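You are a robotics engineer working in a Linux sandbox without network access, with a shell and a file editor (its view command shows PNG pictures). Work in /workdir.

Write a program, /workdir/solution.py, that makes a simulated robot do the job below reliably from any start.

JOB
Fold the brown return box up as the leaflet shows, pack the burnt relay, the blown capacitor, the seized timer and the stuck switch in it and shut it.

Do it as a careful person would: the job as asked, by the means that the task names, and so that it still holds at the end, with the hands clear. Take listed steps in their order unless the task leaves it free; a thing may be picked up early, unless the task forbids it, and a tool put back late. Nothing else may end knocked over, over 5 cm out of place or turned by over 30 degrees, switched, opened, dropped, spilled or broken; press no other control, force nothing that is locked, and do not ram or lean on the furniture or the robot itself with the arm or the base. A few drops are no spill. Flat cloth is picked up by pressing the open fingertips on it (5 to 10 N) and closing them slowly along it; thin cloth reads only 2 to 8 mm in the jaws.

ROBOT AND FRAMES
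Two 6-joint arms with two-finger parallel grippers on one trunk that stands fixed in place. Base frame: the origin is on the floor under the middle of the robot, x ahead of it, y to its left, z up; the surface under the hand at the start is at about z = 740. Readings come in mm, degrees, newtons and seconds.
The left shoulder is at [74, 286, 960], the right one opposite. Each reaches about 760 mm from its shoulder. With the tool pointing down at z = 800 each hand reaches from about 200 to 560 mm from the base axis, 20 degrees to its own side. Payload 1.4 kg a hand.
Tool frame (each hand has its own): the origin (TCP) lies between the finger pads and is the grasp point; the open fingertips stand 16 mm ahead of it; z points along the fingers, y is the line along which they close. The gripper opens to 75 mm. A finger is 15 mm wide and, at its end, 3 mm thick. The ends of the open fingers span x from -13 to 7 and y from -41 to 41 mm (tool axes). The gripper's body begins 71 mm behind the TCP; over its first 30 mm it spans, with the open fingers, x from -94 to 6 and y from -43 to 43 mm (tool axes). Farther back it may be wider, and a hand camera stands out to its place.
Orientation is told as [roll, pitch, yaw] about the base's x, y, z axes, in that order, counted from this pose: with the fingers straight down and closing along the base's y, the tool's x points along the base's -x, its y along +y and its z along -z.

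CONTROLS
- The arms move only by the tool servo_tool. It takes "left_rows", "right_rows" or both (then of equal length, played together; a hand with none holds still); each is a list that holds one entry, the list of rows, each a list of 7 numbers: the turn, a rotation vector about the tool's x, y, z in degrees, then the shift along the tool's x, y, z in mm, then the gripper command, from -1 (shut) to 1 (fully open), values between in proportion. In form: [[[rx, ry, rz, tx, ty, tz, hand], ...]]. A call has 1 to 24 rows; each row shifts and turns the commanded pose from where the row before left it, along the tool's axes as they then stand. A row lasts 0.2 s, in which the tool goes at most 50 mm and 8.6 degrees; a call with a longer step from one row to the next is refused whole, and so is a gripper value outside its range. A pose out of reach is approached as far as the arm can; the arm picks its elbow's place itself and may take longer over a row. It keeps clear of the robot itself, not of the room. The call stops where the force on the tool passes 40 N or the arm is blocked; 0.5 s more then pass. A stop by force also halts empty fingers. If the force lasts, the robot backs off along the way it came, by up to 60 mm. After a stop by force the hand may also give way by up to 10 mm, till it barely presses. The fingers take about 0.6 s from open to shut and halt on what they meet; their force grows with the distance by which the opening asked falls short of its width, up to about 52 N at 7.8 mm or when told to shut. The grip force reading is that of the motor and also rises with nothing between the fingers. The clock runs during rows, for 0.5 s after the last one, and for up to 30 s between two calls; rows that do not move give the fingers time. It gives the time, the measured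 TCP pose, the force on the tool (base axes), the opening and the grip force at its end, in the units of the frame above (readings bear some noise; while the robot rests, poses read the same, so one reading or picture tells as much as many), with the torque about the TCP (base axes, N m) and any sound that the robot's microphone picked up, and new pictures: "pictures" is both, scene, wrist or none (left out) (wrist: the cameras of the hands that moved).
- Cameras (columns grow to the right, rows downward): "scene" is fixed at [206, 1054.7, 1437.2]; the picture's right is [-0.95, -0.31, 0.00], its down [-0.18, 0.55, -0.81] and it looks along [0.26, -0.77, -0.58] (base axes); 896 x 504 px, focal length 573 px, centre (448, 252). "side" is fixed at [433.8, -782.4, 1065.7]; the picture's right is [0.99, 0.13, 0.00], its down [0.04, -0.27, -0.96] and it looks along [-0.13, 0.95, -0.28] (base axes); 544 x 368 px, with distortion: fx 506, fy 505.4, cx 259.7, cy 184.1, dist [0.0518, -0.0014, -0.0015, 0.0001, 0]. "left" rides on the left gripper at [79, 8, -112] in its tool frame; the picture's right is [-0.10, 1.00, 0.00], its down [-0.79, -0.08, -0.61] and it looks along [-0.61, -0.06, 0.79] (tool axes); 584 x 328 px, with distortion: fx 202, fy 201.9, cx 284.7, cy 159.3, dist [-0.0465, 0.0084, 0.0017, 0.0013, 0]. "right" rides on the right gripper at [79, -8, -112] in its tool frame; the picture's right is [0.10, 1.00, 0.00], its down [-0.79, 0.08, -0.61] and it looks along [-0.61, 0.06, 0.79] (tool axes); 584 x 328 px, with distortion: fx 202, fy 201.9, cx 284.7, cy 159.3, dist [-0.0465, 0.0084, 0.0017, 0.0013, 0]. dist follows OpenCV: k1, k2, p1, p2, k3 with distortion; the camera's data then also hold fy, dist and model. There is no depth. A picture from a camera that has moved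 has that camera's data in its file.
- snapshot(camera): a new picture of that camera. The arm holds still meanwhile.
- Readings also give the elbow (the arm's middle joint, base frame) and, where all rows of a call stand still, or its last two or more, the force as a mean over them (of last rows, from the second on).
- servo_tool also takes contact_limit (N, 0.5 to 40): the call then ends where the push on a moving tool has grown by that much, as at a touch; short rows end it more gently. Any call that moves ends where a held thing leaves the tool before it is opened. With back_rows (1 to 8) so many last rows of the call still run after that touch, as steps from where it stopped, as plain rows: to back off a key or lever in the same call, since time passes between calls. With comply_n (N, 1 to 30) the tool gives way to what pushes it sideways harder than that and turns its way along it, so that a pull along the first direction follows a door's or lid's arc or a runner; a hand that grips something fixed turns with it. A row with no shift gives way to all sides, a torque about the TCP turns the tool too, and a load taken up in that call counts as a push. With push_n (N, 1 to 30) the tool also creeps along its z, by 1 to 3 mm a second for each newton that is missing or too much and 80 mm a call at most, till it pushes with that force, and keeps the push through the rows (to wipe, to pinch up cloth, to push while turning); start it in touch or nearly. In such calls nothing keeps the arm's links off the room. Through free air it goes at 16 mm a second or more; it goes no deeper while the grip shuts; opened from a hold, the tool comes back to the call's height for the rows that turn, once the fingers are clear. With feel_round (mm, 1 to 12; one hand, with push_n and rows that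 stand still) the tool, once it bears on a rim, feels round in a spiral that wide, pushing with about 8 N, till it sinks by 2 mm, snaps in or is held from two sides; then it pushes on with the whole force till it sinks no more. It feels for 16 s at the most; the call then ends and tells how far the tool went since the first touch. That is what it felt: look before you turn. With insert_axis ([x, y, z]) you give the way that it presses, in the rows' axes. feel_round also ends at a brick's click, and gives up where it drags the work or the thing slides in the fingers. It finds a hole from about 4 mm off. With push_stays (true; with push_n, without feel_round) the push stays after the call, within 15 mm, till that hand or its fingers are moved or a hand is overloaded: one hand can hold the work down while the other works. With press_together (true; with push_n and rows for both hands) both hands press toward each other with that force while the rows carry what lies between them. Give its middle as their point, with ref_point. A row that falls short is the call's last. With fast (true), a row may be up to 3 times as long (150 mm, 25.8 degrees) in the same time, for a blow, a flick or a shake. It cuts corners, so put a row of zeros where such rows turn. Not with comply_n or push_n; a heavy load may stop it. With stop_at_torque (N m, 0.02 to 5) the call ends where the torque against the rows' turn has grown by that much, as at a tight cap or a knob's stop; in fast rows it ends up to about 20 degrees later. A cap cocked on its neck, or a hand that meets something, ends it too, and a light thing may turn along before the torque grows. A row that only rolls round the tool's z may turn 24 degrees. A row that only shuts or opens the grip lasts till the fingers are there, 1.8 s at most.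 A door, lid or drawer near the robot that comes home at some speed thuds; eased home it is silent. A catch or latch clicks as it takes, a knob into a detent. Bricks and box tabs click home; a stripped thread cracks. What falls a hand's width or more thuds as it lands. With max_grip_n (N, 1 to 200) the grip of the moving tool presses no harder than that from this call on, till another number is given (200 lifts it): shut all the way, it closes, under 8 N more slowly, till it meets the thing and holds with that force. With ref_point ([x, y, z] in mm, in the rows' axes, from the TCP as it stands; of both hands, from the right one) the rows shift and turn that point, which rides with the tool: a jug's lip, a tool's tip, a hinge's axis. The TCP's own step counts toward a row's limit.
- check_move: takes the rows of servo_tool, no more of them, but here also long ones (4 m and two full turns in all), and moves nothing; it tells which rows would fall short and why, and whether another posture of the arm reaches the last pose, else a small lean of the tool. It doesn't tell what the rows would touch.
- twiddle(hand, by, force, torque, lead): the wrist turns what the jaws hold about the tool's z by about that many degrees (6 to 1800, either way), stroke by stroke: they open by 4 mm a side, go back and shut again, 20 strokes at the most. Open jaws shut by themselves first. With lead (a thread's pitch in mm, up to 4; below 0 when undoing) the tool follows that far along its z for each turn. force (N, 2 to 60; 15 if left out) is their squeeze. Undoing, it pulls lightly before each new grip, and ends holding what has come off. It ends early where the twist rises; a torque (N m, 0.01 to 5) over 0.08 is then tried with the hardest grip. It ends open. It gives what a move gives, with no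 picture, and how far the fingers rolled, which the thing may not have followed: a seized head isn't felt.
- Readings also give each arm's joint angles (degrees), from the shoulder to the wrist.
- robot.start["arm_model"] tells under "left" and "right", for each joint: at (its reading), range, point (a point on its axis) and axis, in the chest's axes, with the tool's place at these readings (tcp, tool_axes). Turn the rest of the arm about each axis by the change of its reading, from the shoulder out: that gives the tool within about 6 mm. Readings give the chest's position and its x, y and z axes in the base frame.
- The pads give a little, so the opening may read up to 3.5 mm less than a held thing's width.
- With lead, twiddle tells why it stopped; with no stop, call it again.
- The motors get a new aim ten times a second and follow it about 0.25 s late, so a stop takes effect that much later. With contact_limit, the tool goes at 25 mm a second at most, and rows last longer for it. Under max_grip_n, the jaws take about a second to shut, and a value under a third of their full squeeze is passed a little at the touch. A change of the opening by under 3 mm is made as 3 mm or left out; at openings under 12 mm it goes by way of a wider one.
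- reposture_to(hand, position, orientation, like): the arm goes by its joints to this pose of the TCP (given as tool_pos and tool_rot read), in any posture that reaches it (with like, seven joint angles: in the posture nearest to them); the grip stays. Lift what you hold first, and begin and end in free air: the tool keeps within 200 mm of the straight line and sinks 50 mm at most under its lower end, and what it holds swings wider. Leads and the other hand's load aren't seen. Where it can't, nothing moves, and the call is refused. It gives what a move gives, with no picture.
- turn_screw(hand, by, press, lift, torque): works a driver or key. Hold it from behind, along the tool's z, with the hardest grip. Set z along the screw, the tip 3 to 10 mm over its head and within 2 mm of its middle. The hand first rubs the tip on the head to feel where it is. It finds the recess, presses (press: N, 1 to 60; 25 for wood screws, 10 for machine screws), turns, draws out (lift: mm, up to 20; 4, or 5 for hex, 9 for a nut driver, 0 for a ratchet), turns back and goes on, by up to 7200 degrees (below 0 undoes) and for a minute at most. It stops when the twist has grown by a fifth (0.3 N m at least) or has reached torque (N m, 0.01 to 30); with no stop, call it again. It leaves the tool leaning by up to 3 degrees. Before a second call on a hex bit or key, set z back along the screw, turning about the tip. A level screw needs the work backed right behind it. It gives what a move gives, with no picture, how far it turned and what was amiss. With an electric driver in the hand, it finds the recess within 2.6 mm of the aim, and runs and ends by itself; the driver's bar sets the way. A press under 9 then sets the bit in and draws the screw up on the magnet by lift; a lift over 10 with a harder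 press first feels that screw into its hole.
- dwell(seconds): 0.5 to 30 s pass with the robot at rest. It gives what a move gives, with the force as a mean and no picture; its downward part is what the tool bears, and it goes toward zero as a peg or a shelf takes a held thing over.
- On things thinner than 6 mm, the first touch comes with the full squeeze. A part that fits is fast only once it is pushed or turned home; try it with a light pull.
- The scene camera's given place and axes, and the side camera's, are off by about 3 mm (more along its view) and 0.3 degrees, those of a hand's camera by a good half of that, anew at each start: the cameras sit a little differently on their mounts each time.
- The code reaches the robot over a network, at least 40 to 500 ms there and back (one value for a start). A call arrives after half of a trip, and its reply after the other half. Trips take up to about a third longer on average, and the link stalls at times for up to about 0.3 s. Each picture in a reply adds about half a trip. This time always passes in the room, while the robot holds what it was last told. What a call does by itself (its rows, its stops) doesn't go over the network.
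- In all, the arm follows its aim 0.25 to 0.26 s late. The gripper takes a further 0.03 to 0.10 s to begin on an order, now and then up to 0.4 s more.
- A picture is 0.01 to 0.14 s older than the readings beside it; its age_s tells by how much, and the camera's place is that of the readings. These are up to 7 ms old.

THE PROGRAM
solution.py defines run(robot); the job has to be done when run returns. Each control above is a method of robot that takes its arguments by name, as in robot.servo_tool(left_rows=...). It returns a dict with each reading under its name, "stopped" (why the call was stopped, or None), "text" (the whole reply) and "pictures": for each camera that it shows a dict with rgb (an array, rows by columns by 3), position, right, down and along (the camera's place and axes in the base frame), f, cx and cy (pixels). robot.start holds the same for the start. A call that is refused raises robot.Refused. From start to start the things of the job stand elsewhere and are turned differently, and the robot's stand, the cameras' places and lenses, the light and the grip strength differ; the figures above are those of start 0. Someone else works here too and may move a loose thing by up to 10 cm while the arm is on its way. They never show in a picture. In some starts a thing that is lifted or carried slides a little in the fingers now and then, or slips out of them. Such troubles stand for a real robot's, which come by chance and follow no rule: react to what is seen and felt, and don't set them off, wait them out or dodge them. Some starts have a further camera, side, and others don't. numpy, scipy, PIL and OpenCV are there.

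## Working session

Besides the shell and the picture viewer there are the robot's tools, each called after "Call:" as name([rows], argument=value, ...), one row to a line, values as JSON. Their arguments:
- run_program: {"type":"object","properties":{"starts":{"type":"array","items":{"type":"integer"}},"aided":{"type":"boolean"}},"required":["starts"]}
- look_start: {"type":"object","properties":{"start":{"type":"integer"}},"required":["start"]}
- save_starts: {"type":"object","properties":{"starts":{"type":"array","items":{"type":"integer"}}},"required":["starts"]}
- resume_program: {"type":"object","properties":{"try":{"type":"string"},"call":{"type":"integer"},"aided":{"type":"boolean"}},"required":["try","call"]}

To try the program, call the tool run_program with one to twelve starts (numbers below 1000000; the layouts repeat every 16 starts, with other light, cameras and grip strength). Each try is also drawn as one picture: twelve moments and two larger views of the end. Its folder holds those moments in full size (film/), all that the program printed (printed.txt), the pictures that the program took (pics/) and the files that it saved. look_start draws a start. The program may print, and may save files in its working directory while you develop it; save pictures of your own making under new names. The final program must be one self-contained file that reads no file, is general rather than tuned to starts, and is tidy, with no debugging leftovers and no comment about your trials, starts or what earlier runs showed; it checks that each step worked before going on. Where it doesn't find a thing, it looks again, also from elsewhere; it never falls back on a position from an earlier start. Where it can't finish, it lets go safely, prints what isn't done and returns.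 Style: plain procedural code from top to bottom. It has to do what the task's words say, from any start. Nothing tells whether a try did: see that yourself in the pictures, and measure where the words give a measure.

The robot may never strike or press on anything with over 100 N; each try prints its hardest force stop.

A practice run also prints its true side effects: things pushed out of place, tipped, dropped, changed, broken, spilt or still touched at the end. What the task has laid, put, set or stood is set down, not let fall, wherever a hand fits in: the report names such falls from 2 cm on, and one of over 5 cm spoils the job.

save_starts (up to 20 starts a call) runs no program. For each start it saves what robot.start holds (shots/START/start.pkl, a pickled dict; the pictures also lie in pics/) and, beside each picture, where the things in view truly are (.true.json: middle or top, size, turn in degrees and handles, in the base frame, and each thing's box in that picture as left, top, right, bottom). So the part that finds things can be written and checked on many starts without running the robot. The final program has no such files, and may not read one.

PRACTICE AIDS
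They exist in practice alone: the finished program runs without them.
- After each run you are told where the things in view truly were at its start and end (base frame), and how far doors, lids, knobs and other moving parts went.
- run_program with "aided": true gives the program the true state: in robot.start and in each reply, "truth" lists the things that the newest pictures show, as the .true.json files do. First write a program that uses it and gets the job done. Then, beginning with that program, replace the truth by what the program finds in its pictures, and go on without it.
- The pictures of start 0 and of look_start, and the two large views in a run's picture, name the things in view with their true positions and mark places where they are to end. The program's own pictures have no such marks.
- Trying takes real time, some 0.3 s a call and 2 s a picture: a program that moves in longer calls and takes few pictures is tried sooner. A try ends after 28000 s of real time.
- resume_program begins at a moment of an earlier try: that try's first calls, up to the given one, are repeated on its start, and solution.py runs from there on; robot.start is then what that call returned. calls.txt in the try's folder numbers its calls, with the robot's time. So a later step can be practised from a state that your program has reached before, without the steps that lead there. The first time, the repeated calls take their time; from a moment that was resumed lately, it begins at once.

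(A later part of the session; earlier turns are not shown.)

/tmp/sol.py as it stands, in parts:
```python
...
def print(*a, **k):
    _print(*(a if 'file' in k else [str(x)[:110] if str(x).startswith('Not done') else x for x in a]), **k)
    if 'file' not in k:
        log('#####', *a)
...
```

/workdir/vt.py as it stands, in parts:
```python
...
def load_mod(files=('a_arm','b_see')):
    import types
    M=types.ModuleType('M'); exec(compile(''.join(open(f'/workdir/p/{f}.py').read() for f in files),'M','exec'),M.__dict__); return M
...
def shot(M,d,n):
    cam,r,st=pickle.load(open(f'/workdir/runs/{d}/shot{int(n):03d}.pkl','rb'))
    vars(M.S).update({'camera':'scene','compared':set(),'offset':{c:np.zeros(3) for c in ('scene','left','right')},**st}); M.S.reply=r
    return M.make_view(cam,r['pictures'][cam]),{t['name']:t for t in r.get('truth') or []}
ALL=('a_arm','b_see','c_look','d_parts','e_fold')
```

View /workdir/v/t45.png

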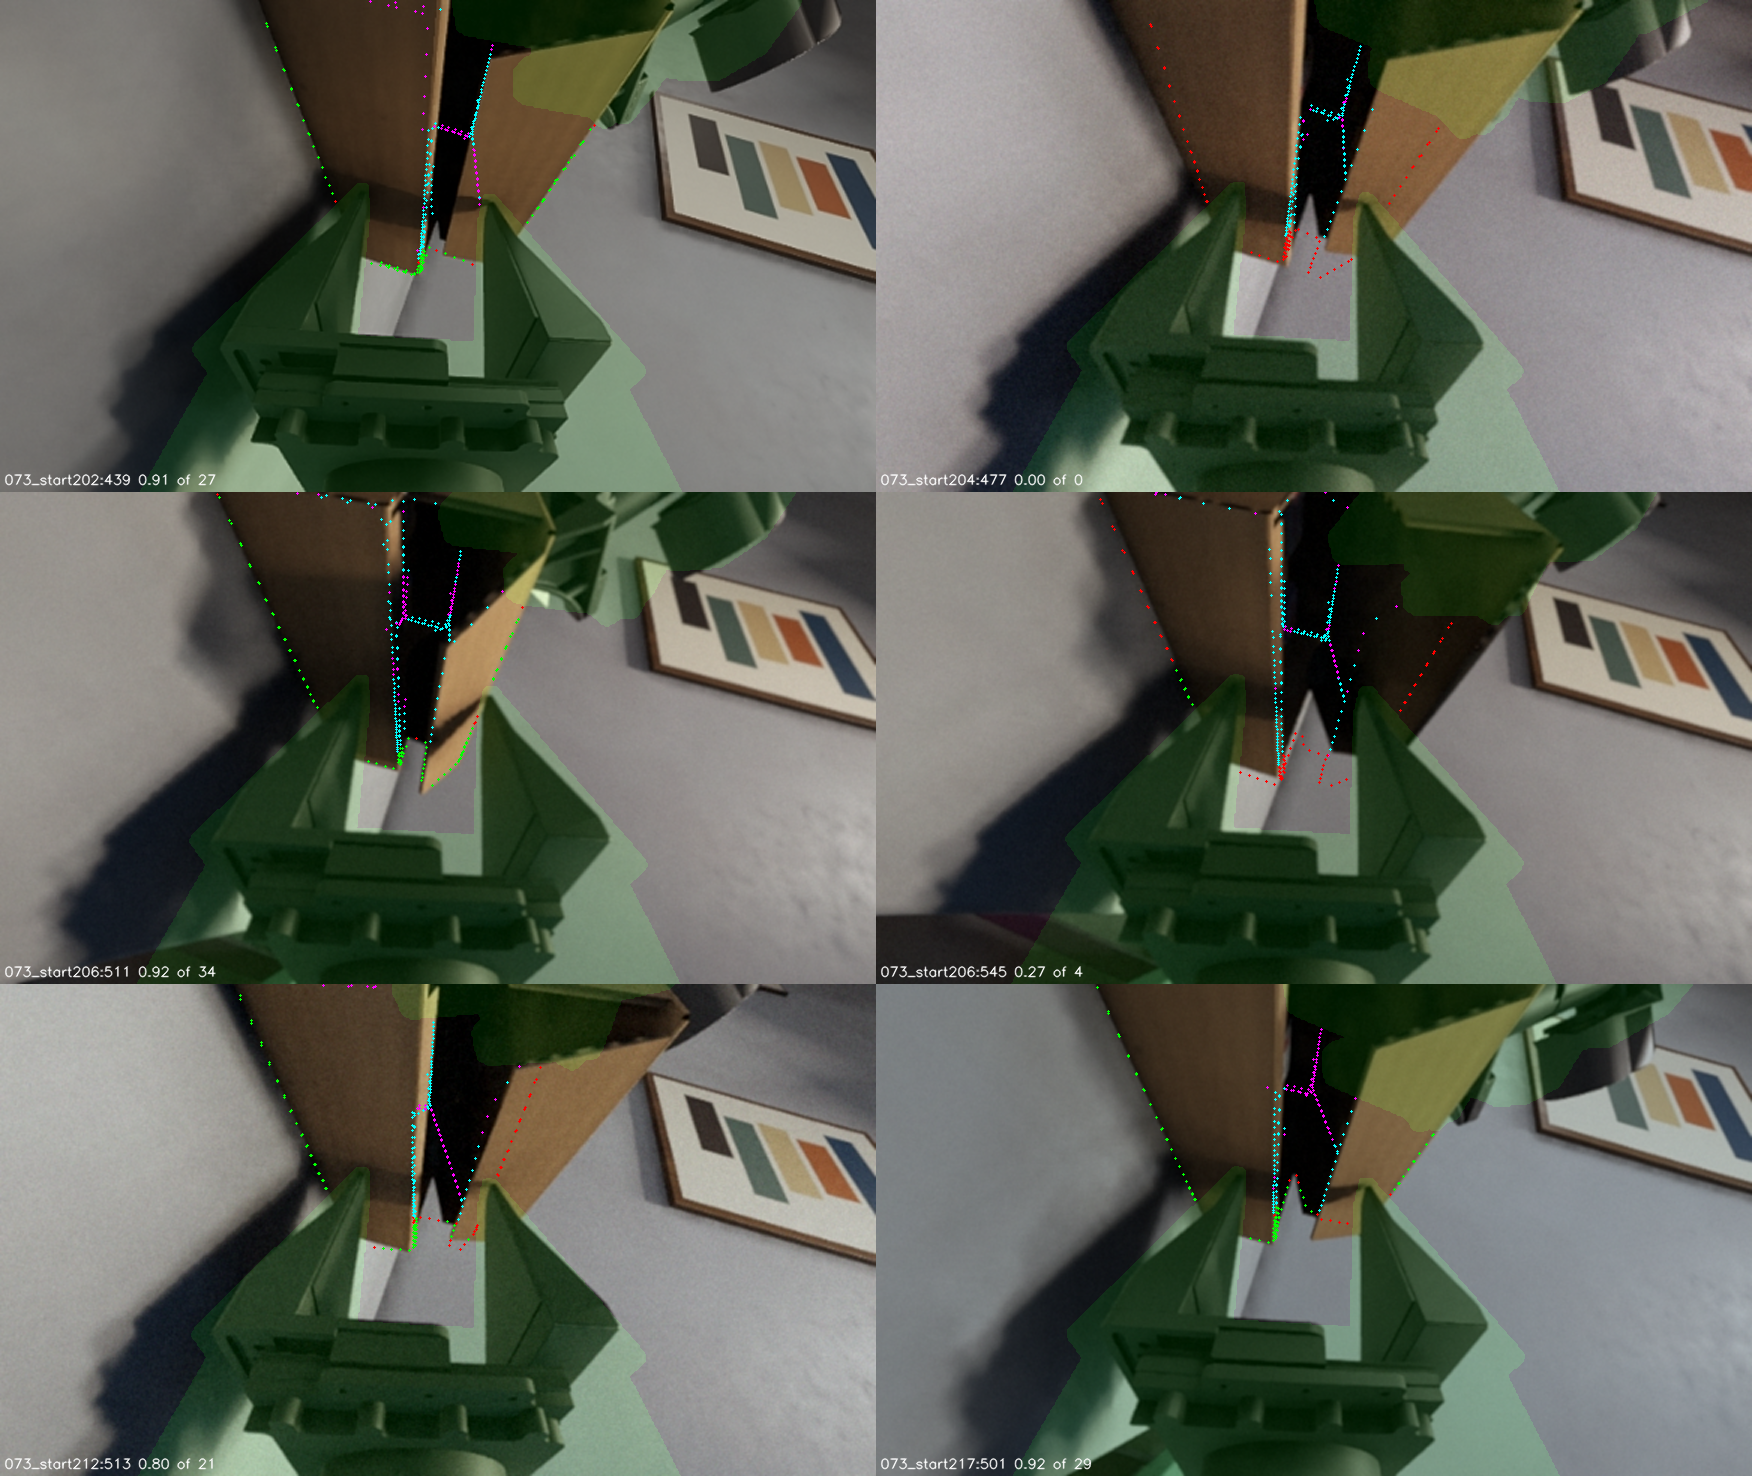

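```bash
cd /workdir; for d in runs/073_*; do echo "== $d"; awk '/===== 2 /{f=1} f' $d/log.txt | grep -B2 -E "LOCATE|FIT failed" | grep -E "LOCATE|FIT failed|TRUE" | sed -E 's/(FW|WT|IW|LFe|RFe|LBe|RBe|LW|RW|LS|RS)=-?[0-9]+ //g' | cut -c1-170; done
```

```text
== runs/073_start193
== runs/073_start200
== runs/073_start202
446     run>find_again scene TRUE FL=53 LID=42 box(383,-180,741,92 t0)
        LOCATE scene True BW=44 LID=5 FL=51 box(450,-345,740,102) err(0,-0,-0) off(0,0,0)
448     take_wall>look right TRUE BW=50 box(383,-180,741,92 t0)
449     take_wall>look scene TRUE BW=50 box(383,-180,741,92 t0)
        LOCATE scene False BW=44 LID=5 FL=51 box(450,-345,740,102) err(0,-0,-0) off(0,0,0)
        FIT failed BW=44 LID=5 FL=51 box(450,-345,740,102) err(0,-0,-0) off(0,0,0) [8, 1.5, []]
451     run>find_again scene TRUE FL=53 LID=42 box(383,-180,741,92 t0)
        LOCATE scene True BW=44 LID=5 FL=51 box(450,-346,740,102) err(0,0,-0) off(0,0,0)
453     take_wall>look right TRUE BW=50 box(383,-180,741,92 t0)
454     take_wall>look scene TRUE BW=50 box(383,-180,741,92 t0)
        LOCATE scene True BW=44 LID=5 FL=51 box(451,-338,740,102) err(-0,-0,-0) off(0,0,0)
== runs/073_start204
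296     run>find_again scene TRUE box(391,-176,741,81 t0)
        LOCATE scene True box(387,-182,740,80) err(-0,0,-0) off(0,0,0)
== runs/073_start205
== runs/073_start206
220     run>find_again scene TRUE box(408,13,741,-3 t0)
        LOCATE scene True box(414,18,740,-3) err(-0,0,-0) off(0,0,0)
420     pack_part>look right TRUE FL=45 BW=26 box(276,-312,741,82 t0)
421     pack_part>look scene TRUE FL=45 BW=26 box(276,-312,741,82 t0)
        LOCATE scene False BW=38 LID=-2 FL=42 box(394,-156,740,89) err(-2,-0,0) off(0,0,0)
        FIT failed BW=38 LID=-2 FL=42 box(394,-156,740,89) err(-2,-0,0) off(0,0,0) [8, 1.5, []]
428     run>find_again scene TRUE BW=26 box(276,-312,741,82 t0)
        LOCATE scene True BW=38 LID=-2 FL=42 box(273,-310,740,87) err(0,-0,0) off(0,0,0)
518     run>find_again scene TRUE FL=45 box(382,-178,741,90 t0)
        LOCATE scene True BW=73 LID=5 FL=48 box(400,-173,740,97) err(0,-0,-0) off(0,0,0)
559     run>find_again scene TRUE FL=4 box(388,-186,741,83 t0)
        LOCATE scene True BW=75 LID=49 FL=42 box(424,-189,740,100) err(-0,-0,-0) off(0,0,0)
561     stand_back>look right TRUE LID=51 box(388,-186,741,83 t0)
        FIT failed BW=57 LID=44 FL=23 box(368,-196,736,93) err(-1,1,-8) off(-13,-8,-2) [8, 1.5, [('back wall', 10, 90), ('lid', -12, 80), ('flap', 0, 76)]]
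== runs/073_start208
148     run>find_again scene TRUE box(386,-15,741,6 t0)
        LOCATE scene True box(395,-25,741,6) err(-0,-0,-0) off(0,0,0)
294     run>find_again scene TRUE box(392,-168,741,93 t0)
        LOCATE scene True box(400,-179,740,93) err(-0,0,-0) off(0,0,0)
== runs/073_start211
== runs/073_start212
242     run>find_again scene TRUE box(420,-30,741,-4 t0)
        LOCATE scene True box(420,-31,741,-4) err(-0,-0,-0) off(0,0,0)
262     fold_ear>look right TRUE BW=2 box(405,-32,742,18 t0)
263     fold_ear>look scene TRUE BW=2 box(405,-32,742,18 t0)
        LOCATE scene True box(403,-33,741,18) err(-0,-0,-0) off(0,0,0)
== runs/073_start217
204     run>find_again scene TRUE box(398,-20,741,6 t0)
        LOCATE scene True box(402,-31,740,7) err(-0,-0,-0) off(0,0,0)
== runs/073_start219
210     run>find_again scene TRUE box(387,-11,741,-1 t0)
        LOCATE scene True box(385,-13,740,-1) err(-0,-0,-0) off(0,0,0)
== runs/073_start223
253     run>find_again scene TRUE box(392,-23,741,4 t0)
        LOCATE scene True box(393,-26,740,4) err(-0,-0,0) off(0,0,0)
267     run>find_again scene TRUE box(392,-23,741,4 t0)
        LOCATE scene True box(393,-27,740,4) err(0,-0,0) off(0,0,0)
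352     run>find_again scene TRUE box(393,-176,741,87 t0)
        LOCATE scene True box(396,-177,741,88) err(0,-0,-0) off(0,0,0)
```

```bash
cd /workdir; cat > t50.py <<'E'
from vt import *
import sys,glob,re
M=load_mod(ALL); S=M.S
for d in sorted(glob.glob('runs/073_*')):
    W={}
    for f in sorted(glob.glob(d+'/shot*.pkl')):
        n=int(f[-7:-4]); view,T=shot(M,d[5:],n)
        k=view.rgb.reshape(-1,3).astype(float).sum(0)/cv2.GaussianBlur(view.colour,(0,0),0.1).reshape(-1,3).sum(0)
        W.setdefault(view.camera,[]).append((n,(k[0]-k[2])/(k[0]+k[2]),k.mean()))
    for c,v in W.items():
        v=np.array(v); m=np.median(v[:,1]); b=np.median(v[:,2])
        print(d[-3:],c,'%.3f %.0f'%(m,b),'spread %.3f'%np.percentile(abs(v[:,1]-m),90),[(int(n),round(float(w),2),round(float(x))) for n,w,x in v if abs(w-m)>0.035 or not 0.6<x/b<1.5])
E
python3 t50.py
```

```text
193 right 0.019 184 spread 0.006 [(472, -0.05, 10)]
193 scene 0.010 210 spread 0.003 []
193 left 0.014 174 spread 0.006 []
200 right -0.003 178 spread 0.004 [(444, 0.2, 3)]
200 scene -0.010 179 spread 0.004 []
200 left 0.006 206 spread 0.003 []
202 right 0.023 162 spread 0.006 []
202 scene 0.028 183 spread 0.002 []
202 left -0.058 154 spread 0.004 []
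204 right 0.014 189 spread 0.004 [(477, -0.16, 18)]
204 scene -0.004 166 spread 0.002 []
204 left 0.022 181 spread 0.003 []
205 right 0.038 161 spread 0.003 [(424, 0.12, 3)]
205 scene 0.019 164 spread 0.005 []
205 left -0.001 186 spread 0.003 []
206 right 0.021 176 spread 0.004 [(511, 0.12, 2), (545, -0.11, 14)]
206 left 0.017 142 spread 0.007 []
206 scene 0.030 159 spread 0.001 []
208 right -0.004 186 spread 0.006 []
208 scene 0.021 192 spread 0.005 []
208 left 0.003 177 spread 0.003 []
211 right 0.031 163 spread 0.003 [(453, 0.06, 4)]
211 scene 0.055 155 spread 0.001 []
211 left 0.012 173 spread 0.011 []
212 right 0.006 184 spread 0.006 []
212 scene 0.014 175 spread 0.004 []
212 left 0.008 166 spread 0.004 []
217 right -0.029 163 spread 0.004 [(501, 0.04, 67)]
217 scene 0.024 151 spread 0.001 []
217 left 0.031 163 spread 0.002 []
219 right -0.009 208 spread 0.005 [(479, 0.0, 116)]
219 scene 0.011 192 spread 0.002 []
219 left 0.065 161 spread 0.002 []
223 right -0.012 196 spread 0.004 []
223 left 0.001 169 spread 0.004 []
223 scene 0.012 166 spread 0.002 []
```

```bash
cd /workdir; ./lg 073_start206 400 450 all | cut -c1-250; sed -n 288,325p /dev/null; sed -n '/^def inspect/,/^def draw_into_reach/p' p/d_parts.py
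```

```text
400 raise_back L(-5,283,87) e(-5,3,-3) F(-1,1,-2) o1
401 unpin R(-4,-8,93) e(-3,-2,-3) F(-2,0,-1)
402 r:  box(386,-173,741,88) |  LBe=83 box(386,-170,738,89) 0.71
===== 16 pack the parts after call 402
403 go L(-184,585,203) e(0,-1,12) F(1,0,0) o1
404 go R(-164,-252,191) e(1,2,0) F(-2,1,-1)
405 go L(73,90,99) e(-3,6,-3) F(-1,1,0) o75
406 go L(74,88,98) e(-1,5,1) F(0,0,0) o75
PARTS swi(656,-336,159) | TRUE rel(544,-261,750,0,0) cap(616,-335,750,-1,0) tim(535,-336,751,1,0) swi(623,-262,750,1,0)
408 go L(-143,583,203) e(1,0,11) F(0,-1,0) o75
409 go L(-185,585,202) e(-1,0,10) F(2,1,1) o47
410 go R(271,-164,61) e(-3,-4,3) F(-1,1,0) o75
PARTS cap(619,-335,360) par(621,-269,2) | TRUE rel(544,-261,750,0,0) cap(616,-335,750,-1,0) tim(535,-336,751,1,0) swi(623,-262,750,1,0)
412 go R(234,-161,94) e(-3,-2,-3) F(2,0,0) o75
PARTS cap(621,-336,359) swi(619,-264,-178) | TRUE rel(544,-261,750,0,0) cap(616,-335,750,-1,0) tim(535,-336,751,1,0) swi(623,-262,750,1,0)
414 go R(238,-162,48) e(-1,-1,2) F(-7,1,0) o75
PARTS cap(620,-335,1) | TRUE rel(544,-261,750,0,0) cap(616,-335,750,-1,0) tim(535,-336,751,1,0) swi(623,-262,750,1,0)
416 take_part R(240,-161,6) e(1,-1,9) F(2,-1,2) o60
417 grip R(242,-162,6) e(2,-2,9) F(0,0,2) o34
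418 carry R(232,-161,38) e(-6,-1,-8) F(4,0,0) o34
419 carry R(38,31,70) e(-1,-1,-2) F(-1,-1,-1) o34
421 s:  box(276,-312,741,82) | LOCATE scene False BW=38 LBe=83 RBe=83 box(394,-156,740,89) 
421 s:  box(276,-312,741,82) | failed BW=38 LBe=83 RBe=83 box(394,-156,740,89) 
##### Trouble when trying to pack the parts: the box was lost from sight.
422 carry R(228,-174,32) e(-2,0,3) F(3,-1,0) o34
423 put_down R(234,-175,4) e(2,-1,12) F(-3,0,2) o34
424 release R(232,-174,57) e(-2,1,-6) F(-1,-1,-1) o50
425 let_go R(232,-173,56) e(0,0,-1) F(0,0,0) o50
426 release R(203,-175,117) e(0,0,-3) F(1,0,-1) o62
427 go R(-175,-265,191) e(-2,3,1) F(1,0,0) o40
428 s:  box(276,-312,741,82) | LOCATE scene True BW=38 LBe=83 RBe=83 box(273,-310,740,87) 
429 go R(89,0,102) e(-2,0,2) F(-3,-1,0) o40
430 go R(90,0,81) e(-1,0,3) F(0,1,1) o40
431 r:  box(276,-312,741,82) |  BW=38 LBe=83 RBe=83 box(283,-318,738,86) 0.85
432 take_wall R(92,2,29) e(0,2,3) F(-1,0,2) o40
433 grip R(90,2,26) e(-3,2,1) F(0,1,0) o2
434 slide R(185,160,28) e(0,-2,1) F(-4,-2,1) o2
435 release R(182,158,80) e(-2,-2,-3) F(2,0,-1) o30
436 r:  box(387,-176,741,88) |  BW=38 LBe=83 RBe=83 box(394,-179,738,90) 0.80
437 go R(225,-84,100) e(0,-1,4) F(2,0,1) o75
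PARTS swi(621,-265,-177) cap(623,-340,364) | TRUE rel(544,-261,750,0,0) cap(617,-335,750,-1,0) tim(535,-336,751,1,0) swi(623,-262,750,1,0)
439 go R(227,-88,48) e(0,-1,2) F(-6,0,0) o75
PARTS swi(620,-265,-178) | TRUE rel(544,-261,750,0,0) cap(617,-335,750,-1,0) tim(535,-336,751,1,0) swi(623,-262,750,1,0)
441 take_part R(228,-87,6) e(1,-2,9) F(3,1,4) o54
442 grip R(229,-89,5) e(2,-3,8) F(1,1,3) o26
443 carry R(223,-90,39) e(-4,-4,-7) F(4,0,-1) o25
444 carry R(38,31,70) e(-1,-1,-2) F(1,0,0) o25
445 r:  box(387,-176,741,88) |  BW=38 LBe=83 RBe=83 box(389,-174,740,90) 0.46
446 carry R(39,33,34) e(0,1,2) F(0,0,1) o25
447 put_down R(39,32,6) e(1,0,11) F(-1,0,7) o26
448 release R(36,31,64) e(-3,-1,-2) F(0,0,-2) o42
449 go R(227,-165,99) e(-2,-2,4) F(0,1,1) o75
PARTS cap(620,-338,359) | TRUE rel(544,-261,750,0,0) cap(617,-335,750,-1,0) tim(535,-336,751,1,0) swi(427,-145,753,-1,0)
def inspect(place):
    """The parts round a place as a hand's camera shows them from close by, the nearest first."""
    hand = 'right' if np.linalg.norm(place - shoulder('right')) < 665 else 'left'
    out = (place - shoulder(hand)) * [1, 1, 0]
    spot = shoulder(hand) + unit(out) * np.clip(np.linalg.norm(out), 190, 560) + 95 * UP
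    for shift, lean in product((0, 30, 60), (5, -10, 20, -25, 35)):
        R = upright(heading(out), lean, out)
        if reaches(hand, spot + [shift, 0, 0], R):
            break
    make_room(hand)
    go(hand, spot + [shift, 0, 0], R, 75)
    return parts_near(take_view(hand), place)


def choose_grip(part, goals, others):
    """A hand, tool axes and opening to take a part with, and the first goal that it can be set down at."""
    picks = []
    for hand, quarter, pitch in product(HANDS, (0, 180, 90, 270), range(-25, 46, 5)):
        yaw, gap = part.yaw + quarter, min(part.size[quarter % 180 == 0] + 28, 75)
        R = upright(yaw, pitch, way(yaw))
        corners = np.vstack([BULK - GRASP, [(0, side * (gap / 2 + 6), 10) for side in (-1, 1)]]) @ R.T
        room = min(apart(part.place + corner, others) for corner in corners if corner[2] < 22)
        if all(reaches(hand, part.place + z * UP, R, GRASP) for z in (12, 62)):
            misses = sum(np.trace(Q.T @ R) > 2.6 for Q in S.missed)
            cost = abs(pitch - 15) + 25 * (quarter % 180 > 0) + 6 * max(38 - room, 0) + 15 * misses
            picks.append((cost, hand, R, gap, pitch))
    for place, yaw, steepest in goals:
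        for _, hand, R, gap, pitch in sorted(picks, key=lambda pick: pick[0]):
            Q = upright(yaw, pitch, way(yaw))
            if pitch <= steepest and all(reaches(hand, place + z * UP, Q, GRASP) for z in (12, 62)):
                return hand, R, gap, place, Q
    return None


def draw_into_reach(part, others):
```

```bash
cd /workdir; ./lg 073_start206 202 230 all | cut -c1-200; ./lg 073_start212 224 270 all | cut -c1-200
```

```text
202 unpin L(-44,26,107) e(0,-2,-5) F(-1,-1,-2)
===== 7 fold in the left front ear after call 202
203 go_both L(-118,-102,78) e(2,1,2) F(1,0,1) o50 R(42,24,69) e(0,-1,6) F(2,-4,1) o14
204 r:  box(404,11,741,0) |  LS=85 LFe=-49 RFe=100 box(407,10,737,-0) 0.92
205 pin R(43,24,4) e(-34,22,49) F(-1,-1,14)
206 l:  box(404,11,741,0) |  LS=85 RFe=100 box(395,6,744,0) 0.89
207 swing_ear L(-119,-107,29) e(1,0,3) F(-1,0,0) o50
208 grip L(-117,-109,27) e(3,-3,1) F(0,0,2) o2
209 swing_ear L(-50,-85,29) e(0,-5,-2) F(1,-1,-2) o2
210 release L(-51,-85,71) e(-1,0,-3) F(0,0,0) o30
211 l: LFe=28 box(406,13,741,-2) |  LS=85 LFe=30 RFe=100 box(398,4,745,-1) 0.84
212 pinch_ear L(-130,-125,71) e(1,1,0) F(1,2,0) o60
213 pinch_ear L(-102,-97,33) e(-4,-26,7) F(0,-3,4) o60
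214 pinch_ear L(-92,-50,30) e(-4,-16,5) F(0,-1,4) o7
215 pinch_ear L(-82,-114,73) e(0,-2,-2) F(-1,1,0) o50
216 l: LFe=81 box(408,13,741,-3) |  LS=85 LFe=80 RFe=100 box(402,8,745,-1) 0.85
217 unpin R(38,27,94) e(0,-3,-2) F(0,0,-1)
##### Trouble when trying to fold in the left front ear: the left front ear does not stay in.
218 go L(-407,-197,185) e(1,0,0) F(0,1,0) o10
219 go R(431,-176,188) e(-1,1,3) F(2,3,2)
220 s:  box(408,13,741,-3) | LOCATE scene True LS=85 RFe=100 box(414,18,740,-3) 
221 go_both L(-55,-83,79) e(-1,2,3) F(0,-1,0) o50 R(39,24,70) e(-3,-1,7) F(-1,0,1)
222 r:  box(408,13,741,-3) |  LS=85 RFe=100 box(410,11,739,-3) 0.94
223 pin R(45,25,2) e(-36,22,48) F(0,0,13)
224 l: RS=84 box(408,13,741,-3) |  LS=85 RS=91 RFe=100 box(404,5,745,-2) 0.63
225 pinch_ear L(-109,-126,69) e(0,-1,-2) F(1,1,1) o60
226 pinch_ear L(-96,-72,28) e(3,-1,2) F(0,-2,1) o60
227 pinch_ear L(-90,-48,27) e(1,-1,2) F(-1,0,0) o9
228 pinch_ear L(-81,-112,72) e(0,0,-3) F(-1,0,0) o50
229 l: LFe=91 LS=88 box(408,13,741,-3) |  LS=85 LFe=91 RS=91 RFe=100 box(402,7,745,-2) 0.88
230 unpin R(40,30,96) e(1,-3,-1) F(0,2,-1)
===== 8 fold in the right back ear after call 230
224 unpin L(-46,28,95) e(0,-1,-5) F(-3,-4,0)
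===== 7 fold in the left front ear after call 224
225 go_both L(-117,-103,77) e(1,2,1) F(1,1,0) o50 R(42,26,67) e(0,1,4) F(-1,3,0) o10
226 r:  box(405,-30,741,2) |  RBe=-31 box(403,-39,744,1) 0.86
227 pin R(44,25,1) e(-27,20,42) F(0,1,14)
228 l:  box(405,-30,741,2) |  RBe=-31 box(401,-36,739,1) 0.96
229 swing_ear L(-117,-106,28) e(1,2,2) F(0,0,1) o50
230 grip L(-115,-108,27) e(3,-1,1) F(1,0,1) o2
231 swing_ear L(-57,-89,28) e(-7,-8,-3) F(0,0,0) o2
232 release L(-58,-90,70) e(-1,-1,-3) F(0,0,-2) o30
233 l: LFe=24 box(406,-29,741,1) |  LFe=26 RBe=-31 box(402,-37,738,0) 0.95
234 pinch_ear L(-133,-124,69) e(0,1,-2) F(2,1,0) o60
235 pinch_ear L(-111,-109,34) e(-12,-37,8) F(-2,-6,4) o60
236 pinch_ear L(-91,-69,38) e(-8,-40,13) F(-1,-4,4) o20
237 pinch_ear L(-83,-114,73) e(-2,-2,-2) F(1,0,-2) o50
238 l: LFe=53 LS=92 box(420,-30,741,-4) |  LS=89 LFe=55 RBe=-31 box(416,-32,742,-2) 0.87
239 unpin R(48,15,103) e(1,1,-2) F(1,1,-1)
##### Trouble when trying to fold in the left front ear: the left front ear does not stay in.
240 go L(-445,-217,189) e(0,0,1) F(0,2,0) o20
241 go R(394,-186,190) e(0,2,2) F(1,1,0)
242 s:  box(420,-30,741,-4) | LOCATE scene True RBe=-31 box(420,-31,741,-4) 
243 go_both L(-61,-100,81) e(0,1,5) F(0,1,1) o50 R(43,29,67) e(1,4,4) F(-1,2,0)
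244 r:  box(420,-30,741,-4) |  RBe=-31 box(415,-39,744,-4) 0.78
245 pin R(42,20,1) e(-31,20,42) F(0,-3,12)
246 l:  box(420,-30,741,-4) |  RBe=-31 box(416,-35,741,-4) 0.86
247 pinch_ear L(-118,-128,71) e(2,0,0) F(3,2,-1) o60
248 pinch_ear L(-98,-82,32) e(1,-11,6) F(-1,-3,1) o60
249 pinch_ear L(-88,-43,27) e(2,-2,2) F(2,3,-1) o15
250 pinch_ear L(-84,-116,72) e(-2,-3,-3) F(1,1,-2) o51
251 l: LFe=86 LS=86 box(420,-30,741,-4) |  LS=89 LFe=94 RBe=-31 box(414,-33,740,-4) 0.96
252 unpin R(47,25,105) e(-2,-1,-2) F(0,-1,-2)
===== 8 fold in the right back ear after call 252
253 go_both L(-40,-26,66) e(2,-1,3) F(-1,-4,0) o8 R(108,112,82) e(-3,1,6) F(-1,1,0) o50
254 l:  box(420,-30,741,-4) |  LFe=94 RBe=-31 box(419,-35,740,-4) 0.88
255 pin L(-45,-24,2) e(33,22,45) F(1,1,14)
256 r:  box(420,-30,741,-4) |  LFe=94 box(418,-32,744,-4) 0.85
257 swing_ear R(117,107,28) e(-2,2,5) F(0,0,0) o50
258 grip R(110,110,28) e(-9,4,6) F(-1,0,1) o2
259 swing_ear R(45,100,32) e(-9,18,6) F(-1,2,1) o3
!! ['stopped in row 15 (right hand): the held thing left the tool
260 swing_ear L(-47,-37,-1) e(32,22,40) F(3,4,13)
261 release R(45,97,70) e(0,0,-7) F(1,0,0) o30
263 s:  box(405,-32,742,18) | LOCATE scene True LS=89 LFe=94 LBe=-42 RBe=30 box(403,-33,741,18) 
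263 s:  box(405,-32,742,18) |  LS=89 LFe=94 LBe=-42 box(399,-41,745,18) 0.90
264 pinch_ear R(137,123,73) e(-3,-1,2) F(0,2,0) o60
265 pinch_ear R(97,58,21) e(-4,6,-2) F(0,3,0) o60
266 pinch_ear R(88,48,23) e(-4,4,-2) F(-1,-2,4) o12
267 pinch_ear R(78,93,68) e(-3,-3,-7) F(0,0,-2) o50
268 r: RBe=89 RS=79 LBe=-27 box(404,-31,742,19) |  LS=89 LFe=94 LBe=-42 RS=85 RBe=88 box(398,-38,743,18) 0.76
269 unpin L(-47,13,91) e(-1,0,-9) F(-1,0,0)
===== 9 fold in the left back ear after call 269
270 go L(-492,-28,186) e(1,3,-1) F(-1,0,0)
```

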